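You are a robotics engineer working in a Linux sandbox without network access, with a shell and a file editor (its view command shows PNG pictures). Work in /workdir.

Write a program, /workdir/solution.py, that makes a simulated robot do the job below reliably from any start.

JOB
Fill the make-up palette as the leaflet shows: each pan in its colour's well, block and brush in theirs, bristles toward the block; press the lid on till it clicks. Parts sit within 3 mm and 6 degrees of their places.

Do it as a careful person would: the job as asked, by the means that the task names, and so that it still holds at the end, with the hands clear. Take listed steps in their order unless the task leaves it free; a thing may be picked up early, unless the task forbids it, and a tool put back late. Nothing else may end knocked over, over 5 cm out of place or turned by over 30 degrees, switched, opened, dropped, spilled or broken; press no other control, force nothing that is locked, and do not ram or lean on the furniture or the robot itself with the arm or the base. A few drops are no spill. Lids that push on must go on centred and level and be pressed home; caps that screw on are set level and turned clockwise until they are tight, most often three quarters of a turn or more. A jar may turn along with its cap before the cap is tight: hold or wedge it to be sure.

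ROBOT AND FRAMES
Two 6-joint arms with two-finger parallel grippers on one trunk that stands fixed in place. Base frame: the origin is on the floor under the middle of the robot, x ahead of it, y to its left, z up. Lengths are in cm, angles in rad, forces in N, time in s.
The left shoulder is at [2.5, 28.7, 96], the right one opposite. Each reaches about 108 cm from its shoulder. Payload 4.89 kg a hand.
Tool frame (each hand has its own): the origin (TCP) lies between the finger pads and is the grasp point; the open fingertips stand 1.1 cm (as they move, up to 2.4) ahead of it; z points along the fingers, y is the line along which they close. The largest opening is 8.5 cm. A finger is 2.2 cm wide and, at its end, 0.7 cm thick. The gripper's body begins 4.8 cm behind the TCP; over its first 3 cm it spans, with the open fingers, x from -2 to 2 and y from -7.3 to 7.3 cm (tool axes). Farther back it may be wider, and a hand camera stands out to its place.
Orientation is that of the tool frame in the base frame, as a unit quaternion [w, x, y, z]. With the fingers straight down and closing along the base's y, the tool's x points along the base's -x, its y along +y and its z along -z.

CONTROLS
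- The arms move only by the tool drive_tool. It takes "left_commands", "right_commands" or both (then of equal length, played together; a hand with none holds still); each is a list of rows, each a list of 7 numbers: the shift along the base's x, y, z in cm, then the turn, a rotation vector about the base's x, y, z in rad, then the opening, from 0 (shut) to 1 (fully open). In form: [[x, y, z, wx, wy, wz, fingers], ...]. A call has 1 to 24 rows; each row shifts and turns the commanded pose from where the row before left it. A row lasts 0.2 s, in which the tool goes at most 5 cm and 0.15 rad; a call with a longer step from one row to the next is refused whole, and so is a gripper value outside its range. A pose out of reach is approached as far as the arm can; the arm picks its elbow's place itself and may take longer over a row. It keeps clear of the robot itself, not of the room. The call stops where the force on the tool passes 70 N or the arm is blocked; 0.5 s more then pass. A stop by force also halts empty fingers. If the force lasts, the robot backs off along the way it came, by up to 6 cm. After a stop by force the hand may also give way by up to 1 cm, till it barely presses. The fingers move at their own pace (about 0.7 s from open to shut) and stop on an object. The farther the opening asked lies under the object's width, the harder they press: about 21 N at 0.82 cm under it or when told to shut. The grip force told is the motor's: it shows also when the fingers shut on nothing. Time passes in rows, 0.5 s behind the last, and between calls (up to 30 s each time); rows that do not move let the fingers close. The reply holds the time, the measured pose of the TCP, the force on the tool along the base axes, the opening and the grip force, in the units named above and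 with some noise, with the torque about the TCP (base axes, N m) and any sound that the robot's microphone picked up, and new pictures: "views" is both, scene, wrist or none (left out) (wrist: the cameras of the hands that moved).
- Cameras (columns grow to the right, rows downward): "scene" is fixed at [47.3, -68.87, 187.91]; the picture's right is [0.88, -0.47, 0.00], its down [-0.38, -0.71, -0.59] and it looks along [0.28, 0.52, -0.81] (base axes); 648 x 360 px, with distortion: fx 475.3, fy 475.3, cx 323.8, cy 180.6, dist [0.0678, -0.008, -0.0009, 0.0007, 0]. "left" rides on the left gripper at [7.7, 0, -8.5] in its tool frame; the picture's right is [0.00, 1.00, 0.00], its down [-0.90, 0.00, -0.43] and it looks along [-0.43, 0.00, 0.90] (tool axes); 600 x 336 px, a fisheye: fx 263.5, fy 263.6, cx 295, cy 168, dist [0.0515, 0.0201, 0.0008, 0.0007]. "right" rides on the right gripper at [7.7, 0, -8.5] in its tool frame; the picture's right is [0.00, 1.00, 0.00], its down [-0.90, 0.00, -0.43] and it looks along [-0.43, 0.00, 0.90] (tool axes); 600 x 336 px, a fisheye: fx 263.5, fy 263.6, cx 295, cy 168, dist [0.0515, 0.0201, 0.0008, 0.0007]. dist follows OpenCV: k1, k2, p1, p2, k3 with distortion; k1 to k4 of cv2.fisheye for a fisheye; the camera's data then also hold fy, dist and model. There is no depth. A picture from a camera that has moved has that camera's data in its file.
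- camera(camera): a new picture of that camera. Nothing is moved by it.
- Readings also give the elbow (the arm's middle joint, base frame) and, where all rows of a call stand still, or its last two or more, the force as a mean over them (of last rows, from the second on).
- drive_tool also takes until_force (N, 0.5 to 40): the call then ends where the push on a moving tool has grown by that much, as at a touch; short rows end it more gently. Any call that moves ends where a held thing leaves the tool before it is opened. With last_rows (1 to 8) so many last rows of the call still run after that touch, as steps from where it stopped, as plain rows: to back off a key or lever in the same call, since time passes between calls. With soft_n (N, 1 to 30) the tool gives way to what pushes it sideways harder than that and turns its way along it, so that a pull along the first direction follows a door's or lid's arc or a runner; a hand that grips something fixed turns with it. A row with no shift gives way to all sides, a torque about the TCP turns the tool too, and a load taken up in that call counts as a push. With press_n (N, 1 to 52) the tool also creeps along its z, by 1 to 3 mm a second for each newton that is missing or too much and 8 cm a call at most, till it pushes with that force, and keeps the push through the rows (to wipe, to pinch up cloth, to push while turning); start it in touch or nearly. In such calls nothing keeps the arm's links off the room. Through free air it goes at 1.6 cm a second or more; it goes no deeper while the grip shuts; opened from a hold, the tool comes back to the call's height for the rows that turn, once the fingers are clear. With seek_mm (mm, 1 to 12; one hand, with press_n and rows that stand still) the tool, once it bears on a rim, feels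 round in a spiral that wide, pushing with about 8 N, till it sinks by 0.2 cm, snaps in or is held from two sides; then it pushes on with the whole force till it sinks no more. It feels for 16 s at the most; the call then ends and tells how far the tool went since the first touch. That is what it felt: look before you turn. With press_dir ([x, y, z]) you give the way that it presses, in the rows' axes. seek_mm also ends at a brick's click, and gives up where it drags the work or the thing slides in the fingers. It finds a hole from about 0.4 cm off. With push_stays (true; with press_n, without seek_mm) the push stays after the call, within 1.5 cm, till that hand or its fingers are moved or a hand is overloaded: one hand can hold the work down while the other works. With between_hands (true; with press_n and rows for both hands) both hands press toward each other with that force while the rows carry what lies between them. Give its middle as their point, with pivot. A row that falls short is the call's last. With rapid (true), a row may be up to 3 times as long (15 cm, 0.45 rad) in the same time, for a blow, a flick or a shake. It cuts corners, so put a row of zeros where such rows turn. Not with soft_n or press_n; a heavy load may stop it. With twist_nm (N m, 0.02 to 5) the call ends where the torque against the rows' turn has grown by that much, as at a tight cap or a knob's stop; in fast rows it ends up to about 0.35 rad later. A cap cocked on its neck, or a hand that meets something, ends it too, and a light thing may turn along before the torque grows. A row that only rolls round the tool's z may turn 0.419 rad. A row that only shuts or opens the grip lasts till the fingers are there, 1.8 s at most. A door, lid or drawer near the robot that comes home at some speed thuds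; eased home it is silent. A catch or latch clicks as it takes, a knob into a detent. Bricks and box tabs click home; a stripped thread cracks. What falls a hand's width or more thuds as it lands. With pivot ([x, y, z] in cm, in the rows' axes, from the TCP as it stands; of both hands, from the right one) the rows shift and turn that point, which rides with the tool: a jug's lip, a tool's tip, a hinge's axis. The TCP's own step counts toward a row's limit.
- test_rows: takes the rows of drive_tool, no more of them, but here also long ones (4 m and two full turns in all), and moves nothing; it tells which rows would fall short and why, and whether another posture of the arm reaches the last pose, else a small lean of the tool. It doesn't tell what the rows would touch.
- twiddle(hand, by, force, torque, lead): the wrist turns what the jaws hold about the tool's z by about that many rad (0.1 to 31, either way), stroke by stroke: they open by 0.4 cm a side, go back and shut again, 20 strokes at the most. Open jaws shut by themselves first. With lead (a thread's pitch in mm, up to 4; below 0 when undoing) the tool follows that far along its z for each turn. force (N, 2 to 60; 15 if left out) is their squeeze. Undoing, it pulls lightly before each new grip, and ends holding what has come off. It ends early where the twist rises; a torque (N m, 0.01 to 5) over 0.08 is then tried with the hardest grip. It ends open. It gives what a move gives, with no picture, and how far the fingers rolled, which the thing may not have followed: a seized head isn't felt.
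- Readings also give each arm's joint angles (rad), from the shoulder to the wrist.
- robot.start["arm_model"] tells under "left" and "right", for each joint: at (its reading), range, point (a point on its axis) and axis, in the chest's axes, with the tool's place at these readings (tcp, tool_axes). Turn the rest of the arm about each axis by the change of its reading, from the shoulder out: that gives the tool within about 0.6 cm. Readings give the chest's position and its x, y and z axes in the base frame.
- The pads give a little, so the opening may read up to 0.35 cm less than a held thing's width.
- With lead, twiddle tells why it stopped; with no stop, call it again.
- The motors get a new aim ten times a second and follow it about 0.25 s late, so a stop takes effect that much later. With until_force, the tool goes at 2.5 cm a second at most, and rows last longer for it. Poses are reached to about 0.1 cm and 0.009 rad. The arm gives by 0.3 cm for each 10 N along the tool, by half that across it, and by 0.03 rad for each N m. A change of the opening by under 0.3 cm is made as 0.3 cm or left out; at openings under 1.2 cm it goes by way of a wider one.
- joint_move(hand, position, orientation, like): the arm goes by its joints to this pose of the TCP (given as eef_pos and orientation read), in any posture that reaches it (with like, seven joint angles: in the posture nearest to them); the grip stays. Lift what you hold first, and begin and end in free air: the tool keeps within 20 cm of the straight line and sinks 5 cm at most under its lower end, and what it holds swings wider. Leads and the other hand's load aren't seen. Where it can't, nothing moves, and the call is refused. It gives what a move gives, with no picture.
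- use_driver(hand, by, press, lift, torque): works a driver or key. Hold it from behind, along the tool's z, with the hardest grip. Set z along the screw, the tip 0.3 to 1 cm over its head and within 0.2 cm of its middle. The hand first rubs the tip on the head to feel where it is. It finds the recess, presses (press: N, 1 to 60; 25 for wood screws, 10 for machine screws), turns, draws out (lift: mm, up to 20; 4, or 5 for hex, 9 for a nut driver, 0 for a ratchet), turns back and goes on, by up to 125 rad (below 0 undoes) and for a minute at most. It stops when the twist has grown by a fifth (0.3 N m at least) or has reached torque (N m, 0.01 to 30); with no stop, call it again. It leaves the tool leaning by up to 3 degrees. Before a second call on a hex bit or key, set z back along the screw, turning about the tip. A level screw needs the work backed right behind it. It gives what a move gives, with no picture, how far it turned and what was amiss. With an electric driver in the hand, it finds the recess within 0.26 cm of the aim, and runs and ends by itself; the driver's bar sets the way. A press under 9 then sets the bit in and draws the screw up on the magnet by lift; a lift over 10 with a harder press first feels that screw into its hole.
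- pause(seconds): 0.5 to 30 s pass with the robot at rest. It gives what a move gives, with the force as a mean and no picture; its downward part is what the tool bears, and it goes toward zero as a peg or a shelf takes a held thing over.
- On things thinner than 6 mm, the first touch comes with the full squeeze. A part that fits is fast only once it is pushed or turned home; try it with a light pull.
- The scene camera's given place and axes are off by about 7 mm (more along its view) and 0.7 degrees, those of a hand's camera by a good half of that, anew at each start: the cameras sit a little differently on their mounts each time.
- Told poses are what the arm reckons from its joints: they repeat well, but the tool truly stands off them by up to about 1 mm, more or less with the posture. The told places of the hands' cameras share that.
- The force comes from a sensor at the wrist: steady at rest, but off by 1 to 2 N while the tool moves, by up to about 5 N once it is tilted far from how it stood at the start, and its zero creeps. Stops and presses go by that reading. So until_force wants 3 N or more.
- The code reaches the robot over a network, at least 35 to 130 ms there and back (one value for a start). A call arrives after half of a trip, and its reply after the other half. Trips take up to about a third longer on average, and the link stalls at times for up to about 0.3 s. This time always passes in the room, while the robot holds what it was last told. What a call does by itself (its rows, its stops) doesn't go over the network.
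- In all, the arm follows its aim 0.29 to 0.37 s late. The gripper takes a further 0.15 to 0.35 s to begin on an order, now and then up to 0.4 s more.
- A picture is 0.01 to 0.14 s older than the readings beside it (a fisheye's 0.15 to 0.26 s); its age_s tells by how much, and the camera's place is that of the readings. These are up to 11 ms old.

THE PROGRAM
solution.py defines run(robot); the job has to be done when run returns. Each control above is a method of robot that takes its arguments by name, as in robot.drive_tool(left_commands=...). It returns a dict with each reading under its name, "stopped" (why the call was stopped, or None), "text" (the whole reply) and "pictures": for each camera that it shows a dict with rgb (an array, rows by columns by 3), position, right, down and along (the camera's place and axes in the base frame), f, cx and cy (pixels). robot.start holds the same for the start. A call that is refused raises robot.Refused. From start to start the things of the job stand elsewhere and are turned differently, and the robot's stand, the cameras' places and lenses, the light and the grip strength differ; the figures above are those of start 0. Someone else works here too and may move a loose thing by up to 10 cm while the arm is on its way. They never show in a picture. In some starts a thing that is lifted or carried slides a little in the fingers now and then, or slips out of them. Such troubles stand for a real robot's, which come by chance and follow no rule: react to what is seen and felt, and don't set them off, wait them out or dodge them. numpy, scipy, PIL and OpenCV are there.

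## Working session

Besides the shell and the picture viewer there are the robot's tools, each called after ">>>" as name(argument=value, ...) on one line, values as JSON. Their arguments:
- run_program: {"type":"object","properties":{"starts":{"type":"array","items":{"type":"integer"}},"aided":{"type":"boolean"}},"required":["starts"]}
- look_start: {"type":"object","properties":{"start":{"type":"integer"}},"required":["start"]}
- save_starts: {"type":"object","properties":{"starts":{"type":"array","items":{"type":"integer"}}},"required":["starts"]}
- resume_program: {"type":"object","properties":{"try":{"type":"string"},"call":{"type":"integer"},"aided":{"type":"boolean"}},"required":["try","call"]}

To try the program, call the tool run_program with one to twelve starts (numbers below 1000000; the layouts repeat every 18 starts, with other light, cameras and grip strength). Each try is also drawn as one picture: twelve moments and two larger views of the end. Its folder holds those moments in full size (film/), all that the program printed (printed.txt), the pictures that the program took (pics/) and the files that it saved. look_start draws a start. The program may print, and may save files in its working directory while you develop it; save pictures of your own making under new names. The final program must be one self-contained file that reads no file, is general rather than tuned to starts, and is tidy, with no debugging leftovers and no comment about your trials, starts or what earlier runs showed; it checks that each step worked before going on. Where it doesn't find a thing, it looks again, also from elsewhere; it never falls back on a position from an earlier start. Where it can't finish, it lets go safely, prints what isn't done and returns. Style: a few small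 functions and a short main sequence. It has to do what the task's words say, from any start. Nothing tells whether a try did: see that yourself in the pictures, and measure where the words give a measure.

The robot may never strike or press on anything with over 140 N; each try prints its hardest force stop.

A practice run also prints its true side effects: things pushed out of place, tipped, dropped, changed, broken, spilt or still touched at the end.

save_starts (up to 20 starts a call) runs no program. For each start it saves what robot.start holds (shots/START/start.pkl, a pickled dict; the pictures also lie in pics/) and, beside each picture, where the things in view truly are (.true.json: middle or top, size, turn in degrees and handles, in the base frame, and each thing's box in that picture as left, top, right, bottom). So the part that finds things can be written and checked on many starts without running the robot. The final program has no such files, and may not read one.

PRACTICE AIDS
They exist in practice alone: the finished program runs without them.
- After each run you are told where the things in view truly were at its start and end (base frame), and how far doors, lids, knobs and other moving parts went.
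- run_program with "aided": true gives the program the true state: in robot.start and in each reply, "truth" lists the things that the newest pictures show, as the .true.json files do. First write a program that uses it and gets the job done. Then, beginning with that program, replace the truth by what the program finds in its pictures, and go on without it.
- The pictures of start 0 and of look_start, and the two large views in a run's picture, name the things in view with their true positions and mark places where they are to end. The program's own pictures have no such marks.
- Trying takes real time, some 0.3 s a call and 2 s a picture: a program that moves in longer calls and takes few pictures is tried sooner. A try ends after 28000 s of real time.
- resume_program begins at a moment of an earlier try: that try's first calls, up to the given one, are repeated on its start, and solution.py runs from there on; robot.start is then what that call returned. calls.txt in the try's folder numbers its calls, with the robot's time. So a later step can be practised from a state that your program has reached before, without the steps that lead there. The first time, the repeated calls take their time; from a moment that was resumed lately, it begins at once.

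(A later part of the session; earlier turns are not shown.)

```bash
cd /workdir; ls; ls src src_020; cat src/dev.py; wc -l src/*.py
```

```text
built.py
cal0.py
data
e1.py
e2.py
e3.py
e4.py
e5.py
e6.py
e7.py
e8.py
ed.py
geo.py
lg.py
lib0.py
lib1.py
m1.py
m2.py
m3.py
mk.py
pics
rp.py
runs
shots
solution.py
src
src_013
src_014
src_016
src_017
src_019
src_020
start0
sv.py
t1.py
t10.py
t11.py
t12.py
t13.py
t14.py
t15.py
t16.py
t17.py
t18.py
t19.py
t2.py
t20.py
t21.py
t22.py
t23.py
t24.py
t25.py
t26.py
t27.py
t28.py
t29.py
t3.py
t30.py
t31.py
t32.py
t33.py
t34.py
t35.py
t36.py
t37.py
t38.py
t39.py
t4.py
t40.py
t41.py
t42.py
t43.py
t44.py
t45.py
t46.py
t47.py
t48.py
t49.py
t5.py
t50.py
t51.py
t52.py
t53.py
t54.py
t55.py
t56.py
t57.py
t58.py
t59.py
t6.py
t60.py
t61.py
t7.py
t8.py
t9.py
tl.py
tmp
vw.py
src:
a_base.py
arm.py
b_see.py
c_scene.py
d_arm.py
dev.py
e_plan.py
f_steps.py

src_020:
a_base.py
arm.py
b_see.py
c_scene.py
d_arm.py
dev.py
e_plan.py
f_steps.py
import pickle, traceback
DEV = {'t': 0, 'n': 0, 'truth': {}, 'out': []}
np.set_printoptions(suppress=True, linewidth=200)
def mstr(m): return f"{m[:3,3].round(2)} {np.degrees(Rotation.from_matrix(m[:3,:3]).as_rotvec()).round(1)}"
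def pstr(p): return f"{p[:3,3].round(2)} yaw {yaw_of(p):.1f} lean {lean_of(p):.0f}"
def log(*a):
    line = f"{DEV['n']:3d} {DEV['t']:4.0f}s " + ' '.join(map(str, a))
    if DEV.get('live'): open('log.txt', 'a').write(line + '\n')
    elif not DEV.get('quiet'): print(line)
def desc(m):
    a = m.arm.angles(m.source @ m.grip.skew @ m.grip.tool); b = m.arm.angles(m.target @ m.grip.tool)
    return f"{m.arm.side[0].upper()}{a[1]:.0f}/{a[0]:.0f}>{b[0]:.0f}c{m.cost:.1f}" + ('w' if m.grip.width > 5 else '') + (f'[tw{yaw_of(m.grip.skew):.0f} ro{lean_of(m.grip.skew):.0f}]' if not np.allclose(m.grip.skew, np.eye(4)) else '') + ('' if m.final else ' relay' if np.allclose(m.grip.tip, np.eye(4)) else f' ROLL{b[1]:.0f}')
def terr(name, pose):
    t = DEV['truth'].get(name)
    if not t or name == 'leaflet' or name in TUMBLED: return ''
    mid = apply(pose, (1.1 * (name == 'brush'), 0, 0 if name in ('lid', 'case') else SIZE[name][2] / 2))
    e = mid - t['centre']
    if name in ('lid', 'case'): e[2] = pose[2, 3] - t['foot_top_z'][0]
    return f"E{e.round(2)} {wrap(yaw_of(pose) - t['yaw'] - 90 * (name == 'brush'), SAME_AFTER.get(name, 180)):.0f}" + (f" tilt{t['tilt']}" if t['tilt'] else '')
class Recorder:
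    def __init__(s, robot):
        s.robot, s.start, s.Refused = robot, robot.start, robot.Refused
        DEV['live'] = type(robot).__name__ != 'Replay'
        s.note('start', {}, robot.start)
    def note(s, name, kw, r):
        DEV['t'] = r.get('time_s', DEV['t'])
        for t in r.get('truth') or []:
            DEV['truth'][t['name'].replace(' pan', '').replace('palette ', '').replace('blending ', '').replace('lip ', '').replace(' refill', '')] = t
        if DEV['live']:
            slim = {**r, 'pictures': {k: {**p, 'rgb': None} for k, p in (r.get('pictures') or {}).items()}}
            pickle.dump((name, kw, slim), open('calls.pkl', 'ab'))
    def __getattr__(s, name):
        def call(**kw):
            r = getattr(s.robot, name)(**kw); DEV['n'] += 1; s.note(name, kw, r)
            if r.get('heard'): log('HEARD', r['heard'])
            return r
        return call

DROPS = {}; DEV.update(abort=6, only=['black', 'white', 'beige'], flip=dict(black=0, white=1, beige=1))
def pretend(scene, name):
    if name in DEV.get('flip', {}):
        DEV['forget'] = DEV['flip'].pop(name); scene.toppled[name] = UPTURNED; scene.poses[UPTURNED] = scene.poses.pop(name)
def sabotage(move, goal):
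    """practice only: let the thing fall at some point over the case"""
    arm, scene = move.arm, move.arm.scene
    if not move.final or not DROPS.get(move.name): return
    rng = DEV.setdefault('rng', np.random.default_rng(int(abs(scene.poses['case'][0, 3]) * 1e4)))
    if rng.random() > DROPS.pop(move.name): return
    arm.partner.park()
    poses = arm.route(goal, HEADROOM + 1.5 * (move.name == 'lid'))
    over = [i for i, p in enumerate(poses) if scene.within(p[:3, 3], ['case', 'lid'], 8 if move.name == 'lid' else 1.5) and i > 1]
    k = rng.choice(over); rows = []
    poses = [arm.pose()] + poses[:k + 2]
    for i, (before, after) in enumerate(zip(poses, poses[1:])):
        spin = Rotation.from_matrix(after[:3, :3] @ before[:3, :3].T).as_rotvec()
        rows.append([*(after - before)[:3, 3].tolist(), *spin.tolist(), arm.opening if i < k - 1 else (move.grip.width + 0.6) / FULL_OPENING])
    log('NOTE drop', move.name, k, len(poses))
    for i in range(0, len(rows), 24): arm.reading = arm.robot.drive_tool(**{arm.side + '_commands': rows[i:i + 24]})
    arm.opening = rows[-1][6]
    check_hold(move)
  129 src/a_base.py
   38 src/arm.py
  458 src/b_see.py
  260 src/c_scene.py
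  174 src/d_arm.py
   60 src/dev.py
  139 src/e_plan.py
  397 src/f_steps.py
 1655 total
```

```bash
cd /workdir/src; cat a_base.py b_see.py
```

```text
"""Fill the make-up palette as its leaflet shows and press the lid on.

Lengths are in cm and angles in degrees. A pose is a 4x4 matrix; a thing's own
frame has its origin in the middle of its underside.
"""
import itertools
from collections import Counter, defaultdict, namedtuple
from contextlib import suppress
from functools import cache

import cv2
import numpy as np
from scipy.ndimage import gaussian_filter1d, grey_closing, maximum_filter, minimum_filter
from scipy.optimize import least_squares
from scipy.spatial.transform import Rotation

# ----------------------------------------------------------------- the things

LEAFLET_ROWS = (('black', 'brown', 'beige', 'white'),
                ('pink', 'red', 'orange', 'yellow'),
                ('purple', 'blue', 'teal', 'green'))
PANS = [name for row in LEAFLET_ROWS for name in row]
PARTS = PANS + ['brush', 'block']
TRAYS = ['left tray', 'right tray']
TUMBLED = UPTURNED, STANDING = ['upturned pan', 'standing pan']
SIZE = {**dict.fromkeys(PANS + [UPTURNED], (2.8, 2.8, 1.3)), **dict.fromkeys(TRAYS, (16, 24, 1.27)),
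        STANDING: (1.3, 2.8, 2.8), 'block': (4, 4, 1.5), 'brush': (5, 1, 1.2),
        'case': (24.4, 15.2, 1.2), 'lid': (24.4, 15.2, 2.4)}
PLATE_TOP, PLATE_HALF, WELL_FLOOR, WELL_PLAY = 1.2, (11.85, 7.27), 0.7, 0.07
# Places in the case's frame: x, y, z and yaw. The brush's bristles point along its own x.
SEAT = {name: (3.8 - 4.4 * i, 4.4 - 4.4 * j, WELL_FLOOR, 0)
        for j, row in enumerate(LEAFLET_ROWS) for i, name in enumerate(row)}
SEAT.update(block=(8.6, 3.8, WELL_FLOOR, 0), brush=(8.6, -3.42, PLATE_TOP, 90), lid=(0, 0, 0.8, 0))
SAME_AFTER = {**dict.fromkeys(PANS + ['block', UPTURNED], 90), 'lid': 180, 'brush': 360, STANDING: 360}
PEGS, PEG_HALF, PEG_TOP = list(itertools.product((7.9, 9.3), (-1.3, -4.7))), (0.3, 0.3), 2.0
# How far above its place a thing stops if it misses the opening.
RIM = {**dict.fromkeys(PANS + ['block'], PLATE_TOP - WELL_FLOOR), 'brush': PEG_TOP - PLATE_TOP, 'lid': 0.5}
BRISTLE_TIP = 4.7
HANDLE_HALF, HANDLE_TOP = (2.5, 0.5), 3.75
TRAY_FLOOR, TRAY_WALL = 0.4, 0.4
WALLS = [((side * 7.8, 0), (0.4, 22, 1.27)) for side in (-1, 1)] + [((0, side * 11.8), (14, 0.4, 1.27)) for side in (-1, 1)]
LEAFLET_HALF_WIDTH, LEAFLET_LEAN = 21, 20
USUAL_TABLE = 74.0

# Red, green and blue as a share of the case's light plate.
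COLOUR = {'black': (0.30, 0.31, 0.32), 'brown': (0.54, 0.39, 0.31), 'beige': (0.88, 0.76, 0.62),
          'white': (1.10, 1.14, 1.15), 'pink': (1.04, 0.74, 0.89), 'red': (0.86, 0.34, 0.37),
          'orange': (1.03, 0.63, 0.34), 'yellow': (0.96, 0.84, 0.30), 'purple': (0.64, 0.46, 0.88),
          'blue': (0.35, 0.50, 0.91), 'teal': (0.31, 0.69, 0.70), 'green': (0.43, 0.80, 0.46),
          'block': (1.05, 0.99, 0.86), 'bristles': (0.76, 0.55, 0.37), 'handle': (0.41, 0.34, 0.41),
          **dict.fromkeys(TUMBLED, (0.9, 0.9, 0.9))}


# ------------------------------------------------------------------- geometry

def turn(axis, angle):
    return Rotation.from_euler(axis, angle, degrees=True).as_matrix()


def frame(place=(0, 0, 0), axes=np.eye(3)):
    pose = np.eye(4)
    pose[:3, :3], pose[:3, 3] = axes, place
    return pose


def flat(x, y, z, yaw=0):
    return frame((x, y, z), turn('z', yaw))


def nudge(step):
    """The pose of a shift and a rotation vector."""
    return frame(step[:3], Rotation.from_rotvec(step[3:6]).as_matrix())


def apply(pose, points):
    return np.asarray(points, float) @ pose[:3, :3].T + pose[:3, 3]


def inverse(pose):
    return frame(-pose[:3, 3] @ pose[:3, :3], pose[:3, :3].T)


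def yaw_of(pose):
    return np.degrees(np.arctan2(pose[1, 0] - pose[0, 1], pose[0, 0] + pose[1, 1]))


def lean_of(pose):
    return np.degrees(np.arccos(min(pose[2, 2], 1)))


def distance(one, other):
    """Between two poses, in plan."""
    return np.linalg.norm(one[:2, 3] - other[:2, 3])


def wrap(angle, period=360):
    return (angle + period / 2) % period - period / 2


def grid(half_x, half_y, step):
    """Points of a plane, as an array of rows (y) by columns (x) by 3."""
    nx, ny = round(half_x / step), round(half_y / step)
    x, y = np.meshgrid(np.arange(-nx, nx + 1) * step, np.arange(-ny, ny + 1) * step)
    return np.dstack([x, y, np.zeros_like(x)])


def outside(points, half, centre=(0, 0)):
    """How far points lie outside a rectangle, in plan; negative within."""
    over = np.abs(points[..., :2] - centre) - half[:2]
    return np.linalg.norm(np.maximum(over, 0), axis=-1) + np.minimum(over.max(-1), 0)


def rectangle(centre, half, spacing, corner=0.3, sign=1):
    """Points along a level rectangle's sides, each with its outward normal: n by 6."""
    edges = []
    for across, side in itertools.product((0, 1), (-1, 1)):
        reach = half[1 - across] - corner
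        for along in np.linspace(-reach, reach, max(2, round(2 * reach / spacing) + 1)):
            edge = np.r_[centre, 0., 0, 0]
            edge[across] += side * half[across]
            edge[1 - across] += along
            edge[3 + across] = side * sign
            edges.append(edge)
    return np.array(edges)


def tip_length(gap):
    """How far the fingertips stand ahead of the TCP."""
    return np.interp(gap, (2.8, 4.3, 6.5, 8.5), (2.37, 2.19, 1.75, 1.05))
# ------------------------------------------------------------------- pictures

class View:
    """A picture with its camera. `mount` is the error of the camera's seat, `white` the plate's colour."""

    def __init__(self, picture, mount=np.eye(4), white=200, tool=None, gap=0):
        self.lens, self.mount, self.white, self.tool, self.gap = picture, mount, white, tool, gap
        self.rgb = picture['rgb'].astype(np.float32)
        self.told = frame(picture['position'], np.array([picture[k] for k in ('right', 'down', 'along')]).T)

    def eye(self):
        return (self.told @ self.mount)[:3, 3]

    def spot(self, height):
        """The point at this height that the camera looks at."""
        return self.eye() + self.told[:3, 2] * (height - self.eye()[2]) / self.told[2, 2]

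    def pixels(self, points):
        x, y, z = np.moveaxis(apply(inverse(self.told @ self.mount), points), -1, 0)
        lens, k = self.lens, self.lens['dist']
        if lens.get('model') == 'fisheye':
            radius = np.hypot(x, y) + 1e-9
            angle = np.minimum(np.arctan2(radius, z), 1.5)
            scale = angle * np.polyval([*k[::-1], 1], angle ** 2) / radius
            u, v = x * scale, y * scale
        else:
            x, y = x / z, y / z
            square = x * x + y * y
            scale = np.polyval([k[4], k[1], k[0], 1], np.minimum(square, 2))
            u = x * scale + 2 * k[2] * x * y + k[3] * (square + 2 * x * x)
            v = y * scale + 2 * k[3] * x * y + k[2] * (square + 2 * y * y)
        return np.stack([lens['f'] * u + lens['cx'], lens['fy'] * v + lens['cy']], -1)

    def sample(self, pixels):
        where = pixels.astype(np.float32).reshape(len(pixels), -1, 2)
        colours = cv2.remap(self.rgb, where, None, cv2.INTER_CUBIC, borderMode=cv2.BORDER_REPLICATE)
        return ((np.maximum(colours, 0) + 8) / self.white).astype(np.float32).reshape(*pixels.shape[:-1], 3)

    def colours(self, points):
        return self.sample(self.pixels(points))

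    def sees(self, points):
        """Which points lie in the picture and not behind the camera's own fingers."""
        pixels, size = self.pixels(points), np.array(self.rgb.shape[1::-1])
        seen = ((pixels > 3) & (pixels < size - 4)).all(-1) & (np.linalg.norm(pixels - size / 2, axis=-1) < 305)
        if self.tool is None:
            return seen
        eye = apply(inverse(self.tool), self.eye())
        ray = apply(inverse(self.tool), points) - eye
        for face in (1.2, -1.2):
            share = (face - eye[0]) / np.minimum(ray[..., 0], -1e-6)
            side = np.abs(eye[1] + share * ray[..., 1]) - self.gap / 2
            back = tip_length(self.gap) + 0.15 - eye[2] - share * ray[..., 2]
            finger = (back > 0) & (side > -0.15) & (side < 1.1 + 0.35 * back)
            seen &= ~((share < 1) & (finger | (back > np.where(side < 0, 4.4, 3.7))))
        return seen


def likeness(colours, name, richer=0.3):
    """From 1 for a named colour in any usual light to 0 for another one. Cameras differ in saturation by `richer`."""
    change, tint = np.log(colours / COLOUR[name]), np.log(COLOUR[name]) - np.log(COLOUR[name]).mean()
    shade = change.mean(-1)
    hue = change - shade[..., None]
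    excused = (richer * hue @ tint) ** 2 / (richer ** 2 * tint @ tint + 0.09 ** 2)
    return np.exp(-0.5 * (((hue ** 2).sum(-1) - excused) / 0.09 ** 2 + (shade / 0.5) ** 2))


def colour_name(colour):
    return max(PANS, key=lambda name: likeness(colour, name))


def warmth(colours):
    """About 0 on white things and 1 on the wooden table."""
    return np.log(colours[..., 0] / colours[..., 2]) / 0.4


# -------------------------------------------------------------- fitting edges
# Each of the first functions turns colour profiles, taken across an edge from
# within, into a signal that rises where the edge lies.

def darker(profiles):
    return -profiles.mean(-1)


def lighter(profiles):
    return np.minimum(profiles.mean(-1), 0.6)


def warmer(profiles):
    return 0.3 * np.clip(warmth(profiles), 0, 1)


def dark_line(profiles):
    shade = np.log(profiles.mean(-1))
    return 0.25 * np.cumsum(np.maximum(grey_closing(shade, (1, 29)) - shade, 0), axis=1)


def leaving(colour):
    """The edge of a face of this colour, whatever lies beyond it."""
    def signal(profiles):
        shaded = 0.4 * colour + 0.6 * profiles[:, :profiles.shape[1] // 3].mean(1, keepdims=True)
        change = np.log((profiles + 0.15) / (shaded + 0.15))
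        return 0.3 * np.tanh(np.linalg.norm(change - 0.4 * change.mean(-1, keepdims=True), axis=-1) / 0.36)
    return signal


def find_edges(view, pose, edges, signal, reach):
    """Look up to `reach` to either side of a model's edge points for the edge in the picture.

    Gives the model's points that were found, their pixels and the edge's normals there.
    """
    points, normals = apply(pose, edges[:, :3]), edges[:, 3:] @ pose[:3, :3].T
    at = view.pixels(points)
    along = view.pixels(points + 0.01 * np.cross(pose[:3, 2], normals)) - at
    along /= np.linalg.norm(along, axis=1, keepdims=True) + 1e-12
    across = along[:, ::-1] * (1, -1)
    scale = ((view.pixels(points + 0.01 * normals) - at) * across).sum(1) / 0.01
    across *= np.sign(scale)[:, None]
    limit = np.clip(reach * np.abs(scale), 2, 25)
    steps = np.arange(-limit.max() - 5, limit.max() + 5, 0.25)
    lines = at[:, None] + steps[:, None] * across[:, None]
    profiles = sum(view.sample(lines + k * along[:, None]) for k in (-1.5, 0, 1.5)) / 3
    slope = 4 * gaussian_filter1d(signal(profiles), 2.0, axis=1, order=1)
    peaks = (slope == maximum_filter(slope, (1, 5))) & (np.abs(steps) <= limit[:, None])
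    best, rows = np.where(peaks, slope, 0).argmax(1).clip(1, len(steps) - 2), np.arange(len(at))
    before, top, after = (slope[rows, best + k] for k in (-1, 0, 1))
    offset = steps[best] + 0.125 * (before - after) / np.minimum(before - 2 * top + after, -1e-6)
    good = peaks[rows, best] & (top > 0.012) & view.sees(points)
    return edges[good, :3], (at + offset[:, None] * across)[good], across[good]


def misfit(view, pose, found):
    """How far, in pixels, the found edges lie outside the model's."""
    points, pixels, normals = found
    return ((pixels - view.pixels(apply(pose, points))) * normals).sum(1)


LEVEL = np.array([1, 1, 0, 0, 0, 0.3])
SPACE = np.array([1, 1, 1, 0.3, 0.3, 0.3])
UNROLLED = np.array([1, 1, 1, 0, 0.3, 0.3])
IN_FINGERS = np.array([0.2, 0.06, 0.03, 0.003, 0.02, 0.003])


def fit(views, guess, model, reaches, doubt=LEVEL):
    """Move a model until its edges lie on the pictures'. Gives its pose and the share that fits.

    `model(view, pose)` lists edges with their signals. `doubt` is how far the guess may be off in
    its three shifts and three turns (rad). Blur makes all edges seem a little farther in or out;
    that much is fitted along.
    """
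    x = np.zeros(7)
    for reach in reaches:
        pose = guess @ nudge(x[:6] * doubt)
        wanted = [(view, edges, signal) for view in views for edges, signal in model(view, pose)]
        found = [(view, find_edges(view, pose, edges, signal, reach)) for view, edges, signal in wanted]

        def errors(x):
            return np.concatenate([misfit(view, guess @ nudge(x[:6] * doubt), hits) - x[6] for view, hits in found])

        x = least_squares(lambda x: np.r_[soften(errors(x), 0.4 + 3 * reach), x], x).x
    pose = guess @ nudge(x[:6] * doubt)
    visible = sum(max(view.sees(apply(pose, edges[:, :3])).sum(), 0.3 * len(edges)) for view, edges, _ in wanted)
    return pose, (np.abs(errors(x)) < 1.2).sum() / visible


def soften(errors, scale):
    """Residuals whose squares grow only slowly beyond `scale`, so that strays count little."""
    return np.sign(errors) * scale * np.sqrt(np.log1p((errors / scale) ** 2))


# --------------------------------------------------------------------- models

def silhouette(view, pose, half, bottom, top, spacing, corner):
    """A box's outline: the foot of the sides that face the camera and the top of the others."""
    edges = rectangle((0, 0, top), half, spacing, corner)
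    edges[((apply(inverse(pose), view.eye()) - edges[:, :3]) * edges[:, 3:]).sum(1) > 0, 2] = bottom
    return edges


def face_colour(view, pose, name):
    length, width, height = SIZE[name]
    return np.median(view.colours(apply(pose, grid(length / 4, width / 4, 0.1) + (0, 0, height))), axis=(0, 1))


def top_model(name):
    """The flat top of a pan, however it lies, or of the block with its rounded edges."""
    inset, drop, spacing, corner = (0.1, 0.08, 0.25, 0.5) if name == 'block' else (0.085 - 0.035 * (name in TUMBLED), 0, 0.2, 0.3)
    edges = rectangle((0, 0, SIZE[name][2] - drop), np.array(SIZE[name]) / 2 - inset, spacing, corner)
    return lambda view, pose: [(edges, leaving(face_colour(view, pose, name)))]


def brush_model(view, pose):
    """The dark handle; at the bristles' end the ferrule hides its foot."""
    edges = silhouette(view, pose, (2.48, 0.48), 0.05, 1.15, 0.2, 0.2)
    edges[(edges[:, 3] > 0) & (edges[:, 2] < 1), 2] = 1
    return [(edges, lighter)]


def lid_model(view, pose):
    return [(rectangle((0, 0, 0.1), (12.15, 7.55), 0.4, 1.3), dark_line),
            (silhouette(view, pose, HANDLE_HALF, 2.45, HANDLE_TOP - 0.05, 0.15, 0.25), lighter)]


def tray_model(view, pose):
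    return [(silhouette(view, pose, (8, 12), 0.3, 1.2, 0.5, 1.8), warmer)]


def case_model(filled=()):
    """The light plate's outline and its empty wells."""
    edges = [rectangle((0, 0, PLATE_TOP), PLATE_HALF, 0.6, corner=1.2)]
    for name in PANS + ['block']:
        if name not in filled:
            half = (SIZE[name][0] + WELL_PLAY) / 2
            edges.append(rectangle((*SEAT[name][:2], PLATE_TOP), (half, half), 0.5, corner=0.4, sign=-1))
    return lambda view, pose: [(np.vstack(edges), darker)]


def seated_pans(view, pose):
    """The tops of the pans in view; they stand in for the wells of a full case."""
    return [(edges + (*SEAT[name][:3], 0, 0, 0), signal) for name in PANS if view.sees(apply(pose, SEAT[name][:3]))
            for edges, signal in MODEL[name](view, pose @ flat(*SEAT[name]))]


def held_model(name):
    """Between the fingers a top's sides lie in shade, so the outline of the side toward the camera stands in."""
    def model(view, pose):
        (rim, top), = MODEL[name](view, pose)
        half, near = SIZE[name][0] / 2, np.sign(apply(inverse(pose), view.eye())[0])
        flanks = np.array([(near * (half - 0.1), side * view.gap / 2, z, 0, side, 0)
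                           for side in (-1, 1) for z in np.linspace(0.25, 0.9, 7)])
        if name == 'brush':
            return [(rim if view.gap > 2 else np.vstack([rim[(rim[:, 0] * near > 2.1) | (rim[:, 3] != 0)], flanks]), top)]
        front = leaving(np.median(view.colours(apply(pose, grid(0, 0.9, 0.2) + (near * half, 0, 0.45))), axis=(0, 1)))
        if name != 'block':
            return [(rim[rim[:, 3] != 0], top), (flanks, front)]
        foot = rectangle((0, 0, 0.06), (half - 0.06, half), 0.2, 0.6)
        return [(rim[rim[:, 3] == -near], top), (np.vstack([foot[foot[:, 3] == near], flanks]), front)]
    return lid_model if name == 'lid' else model


def unhidden(model, boxes):
    """A model without the edges that lie behind these boxes, each given as pose and size."""
    def shown(view, points):
        free = np.ones(len(points), bool)
        for pose, size in boxes:
            start, eye = apply(inverse(pose), points), apply(inverse(pose), view.eye())
            shares = (np.array([[(-0.5, -0.5, 0)], [(0.5, 0.5, 1)]]) * size - start) / (eye - start + 1e-9)
            free &= np.maximum(shares.min(0).max(1), 0) >= shares.max(0).min(1)
        return free

    return lambda view, pose: [(rest, signal) for edges, signal in model(view, pose)
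                               if len(rest := edges[shown(view, apply(pose, edges[:, :3]))])]


MODEL = {**{name: top_model(name) for name in PANS + TUMBLED + ['block']}, **dict.fromkeys(TRAYS, tray_model),
         'brush': brush_model, 'lid': lid_model}


# ------------------------------------------------------------------ searching

def plane(centre, half, height, step):
    return grid(*half, step) + (*centre[:2], height)


def spun(image, yaw, flags=0):
    """A map of the table turned about its middle."""
    size = np.array(image.shape[1::-1])
    spin = cv2.getRotationMatrix2D(tuple((size - 1) / 2), float(yaw), 1)
    return cv2.warpAffine(image, spin, tuple(size), flags=cv2.INTER_LINEAR | flags, borderMode=cv2.BORDER_REPLICATE)


def search(views, points, skip, maps, patterns, yaws, height):
    """Slide and turn patterns over a level plane as the views show it. Gives the best score and pose.

    `maps(colours)` gives one map for each of `patterns(local points)`. A pattern is a pair of masks:
    where its map should be high and where low. `skip` marks points that belong to other things.
    `height` is that of the plane above the thing's underside.
    """
    step = points[0, 1, 0] - points[0, 0, 0]
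    seen = [view.sees(points) & ~skip for view in views]
    layers = sum(np.array(maps(view.colours(points))) * mask for view, mask in zip(views, seen))
    layers, known = np.float32(layers / np.maximum(sum(seen), 1)), np.float32(sum(seen) > 0)
    around = grid(23, 23, step)
    radius = np.linalg.norm(around[np.any(patterns(around), axis=(0, 1))], axis=-1).max()
    kernels = [[np.float32(mask / mask.sum()) for mask in masks] for masks in patterns(grid(radius, radius, step))]

    def mean(layer, kernel):
        total, share = (cv2.filter2D(image, -1, kernel, borderType=cv2.BORDER_CONSTANT) for image in (layer, known))
        return total / np.maximum(share, 1e-3), share

    best = -1, None
    for yaw in yaws:
        score = 1
        for layer, pair in zip(layers, kernels):
            (high, share), (low, other) = (mean(layer, spun(kernel, -yaw)) for kernel in pair)
            score = score * np.maximum(high - low, 0) * np.clip(np.minimum(share, other) / 0.8, 0, 1) ** 2
        if score.max() > best[0]:
            best = score.max(), flat(*points.reshape(-1, 3)[score.argmax()] - (0, 0, height), yaw)
    return best


def search_case(view, points, yaws):
    """The best match of the light plate with its dark wells and rim, as score and pose."""
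    step = points[0, 1, 0] - points[0, 0, 0]
    shade, seen = view.colours(points).min(-1), view.sees(points)
    shade[~seen] = np.median(shade)
    shade -= cv2.GaussianBlur(shade, (0, 0), 3 / step)
    local = grid(14.5, 14.5, step)
    rim = outside(local, PLATE_HALF)
    wells = np.min([outside(local, np.array(SIZE[name]) / 2, SEAT[name][:2]) for name in PANS + ['block']], axis=0)
    plate, inside = cv2.GaussianBlur(np.float32((rim < 0) & (wells > 0)), (0, 0), 1), rim < 0.3
    pattern, best = (plate - plate[inside].mean()) * inside, (-1, None)
    for yaw in yaws:
        match, energy = (cv2.filter2D(image, -1, spun(np.float32(kernel), -yaw), borderType=cv2.BORDER_CONSTANT)
                         for image, kernel in ((shade, pattern), (shade ** 2, inside)))
        score = match / np.sqrt((energy + 0.003 * inside.sum()) * (pattern ** 2).sum())
        if score.max() > best[0]:
            best = score.max(), flat(*points.reshape(-1, 3)[score.argmax()] - (0, 0, PLATE_TOP), yaw)
    return best


def wood(colours):
    return np.clip(warmth(colours), 0, 1)


def search_tray(views, points, skip):
    def patterns(local):
        rim = outside(local, (8, 12))
        return [((rim > 0) & (rim < 1.5), (rim < 0) & (rim > -1.5))]

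    return search(views, points, skip, lambda colours: [wood(colours)], patterns, range(-90, 90, 3), 1.0)


def search_leaflet(views, points, skip):
    """The leaflet's foot is a long line with wood before it and beside both ends. Its x points back."""
    def patterns(local):
        back, along = local[..., 0], local[..., 1]
        front, foot, span = np.abs(back + 0.6) < 0.6, np.abs(back - 0.6) < 0.6, np.abs(along) < LEAFLET_HALF_WIDTH
        ends = [np.abs(along - side * LEAFLET_HALF_WIDTH) < 2 for side in (-1, 1)]
        return [(front & span, foot & span)] + [(foot & end & ~span, foot & end & span) for end in ends]

    score, pose = search(views, points, skip, lambda colours: [wood(colours)] * 3, patterns, range(-20, 21), 0)
    return score ** (1 / 3), pose


def darkness(colours):
    """How much darker than their surroundings narrow things are; glints on them don't count."""
    shade = minimum_filter(np.log(colours.mean(-1)), 3)
    return np.clip(grey_closing(shade, 17) - shade, 0, 0.8)


def search_brush(views, points, skip):
    def patterns(local):
        handle, tuft = outside(local, (2.4, 0.45)), outside(local, (0.5, 0.35), (BRISTLE_TIP - 0.6, 0))
        return [(handle < 0, (handle > 0.6) & (handle < 1.4)), (tuft < 0, (tuft > 0.4) & (tuft < 1))]

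    return search(views, points, skip, lambda colours: [darkness(colours), likeness(colours, 'bristles', 0)],
                  patterns, range(-180, 180, 8), mark('brush'))


def search_lid(views, points, skip):
    """The clear lid is found by its purple handle."""
    def patterns(local):
        handle = outside(local, HANDLE_HALF)
        return [(handle < 0, (handle > 0.6) & (handle < 1.6))] * 2

    return search(views, points, skip, lambda colours: [darkness(colours), likeness(colours, 'handle')],
                  patterns, range(-90, 90, 3), mark('lid'))


def oblongness(shade, size):
    """High in the middle of an upright rectangle, of so many rows and columns, with four edges and a plain inside."""
    inner, sides = tuple(round(0.68 * count) for count in size[::-1]), []
    for axis in (0, 1):
        length = round(0.75 * size[1 - axis])
        mean = cv2.blur(shade, (1, length) if axis else (length, 1))
        slope = np.linalg.norm(np.roll(mean, 1, axis) - np.roll(mean, -1, axis), axis=-1)
        slope = maximum_filter(slope, (1, 3) if axis else (3, 1))
        sides += [np.roll(slope, side * round(size[axis] / 2), axis) for side in (-1, 1)]
    edge = 4 / sum(1 / (side + 1e-3) for side in sides)
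    spread = np.sqrt(np.maximum(cv2.blur(shade ** 2, inner) - cv2.blur(shade, inner) ** 2, 0).sum(-1))
    return edge / (edge + 0.1 + 2 * spread)


def search_tops(views, points, skip, names):
    """For each of these things of one size: the two best rectangles of its colour, as name, score and pose."""
    length, width, height = SIZE[names[0]]
    size = [round(0.96 * side / (points[0, 1, 0] - points[0, 0, 0])) for side in (width, length)]
    yaws, scores, face, count = np.arange(-45, 45 if length == width else 135, 6), 0, 1e-3, 1e-3
    for view in views:
        colours = view.colours(points)
        whole = cv2.blur(np.float32(view.sees(points)), (size[0],) * 2, borderType=cv2.BORDER_CONSTANT) > 0.97
        shade = np.log(colours + 0.06)
        scores += whole * np.array([spun(oblongness(spun(shade, yaw), size), yaw, cv2.WARP_INVERSE_MAP) for yaw in yaws])
        face, count = face + whole[..., None] * cv2.blur(colours, (size[1] // 2,) * 2), count + whole
    best = scores.max(0) / np.maximum(count, 0.75 * len(views)) * ~skip
    for name in names:
        score = best * np.sqrt(likeness(face / count[..., None], name))
        for _ in range(2):
            peak = np.unravel_index(score.argmax(), score.shape)
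            yield name, score[peak], flat(*points[peak] - (0, 0, height), yaws[scores[:, peak[0], peak[1]].argmax()])
            score[np.abs(points - points[peak]).max(-1) < 2.2] = 0


def candidates(views, centre, half, names, skip):
    """Likely places of things that lie on a level plane about `centre`, as name, score and pose."""
    for size in dict.fromkeys(SIZE[name] for name in names):
        group = [name for name in names if SIZE[name] == size]
        finder = {'brush': search_brush, 'lid': search_lid}.get(group[0])
        points = plane(centre, half, centre[2] + mark(group[0]), 0.2 if finder else 0.1)
        if finder:
            score, pose = finder(views, points, skip(points))
            yield group[0], 2 * score, pose
        else:
            yield from search_tops(views, points, skip(points), group)


def mark(name):
    """The height of what a search goes by: the brush's middle, the lid's handle and the others' top."""
    return {'brush': SIZE['brush'][2] / 2, 'lid': HANDLE_TOP - 0.3}.get(name, SIZE[name][2])


def leanings(name, pose):
    """A pose and, for a thing with a flat top, the same leaning to each side."""
    top, sides = flat(0, 0, SIZE[name][2]), range(0, 360, 90) if name not in ('brush', 'lid') else ()
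    return [pose] + [pose @ top @ frame(axes=turn('ZYZ', (side, 28, -side))) @ inverse(top) for side in sides]


def calibrate(views, case):
    """Fit a hand camera's mount to several of its pictures of the empty case, whose height is known.

    Gives the mount, the case's pose and the views that agree.
    """
    model, found = case_model(), {}
    near = plane(case[:3, 3], (16, 16), case[2, 3] + PLATE_TOP, 0.25)
    for view in views:
        view.mount = np.eye(4)
        guess = search_case(view, near, yaw_of(case) + np.arange(-3, 4))[1]
        pose, share = fit([view], guess, model, (0.6, 0.4, 0.2), SPACE)
        if share > 0.7 and distance(pose, case) < 2.2:
            found[view] = find_edges(view, pose, *model(view, pose)[0], 0.15)

    def errors(x):
        for view in views:
            view.mount = nudge(x[:6])
        return [misfit(view, case @ flat(x[6], x[7], 0, x[8]), hits) - x[9] for view, hits in found.items()]

    def residuals(x):
        return np.concatenate(errors(x) + [x * (1, 1, 1, 50, 50, 50, 0.01, 0.01, 0.01, 1)])

    x = least_squares(residuals, least_squares(residuals, np.zeros(10)).x, loss='cauchy', f_scale=0.6).x
    agreeing = [view for view, misses in zip(found, errors(x)) if np.median(np.abs(misses)) < 0.7]
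    return nudge(x[:6]), case @ flat(x[6], x[7], 0, x[8]), agreeing


def plate_colour(views, case):
    points = apply(case, rectangle((0, 0, PLATE_TOP), (11.35, 6.7), 0.5)[:, :3])
    return np.median(np.vstack([(view.colours(points) * view.white)[view.sees(points)] for view in views]), axis=0)
```

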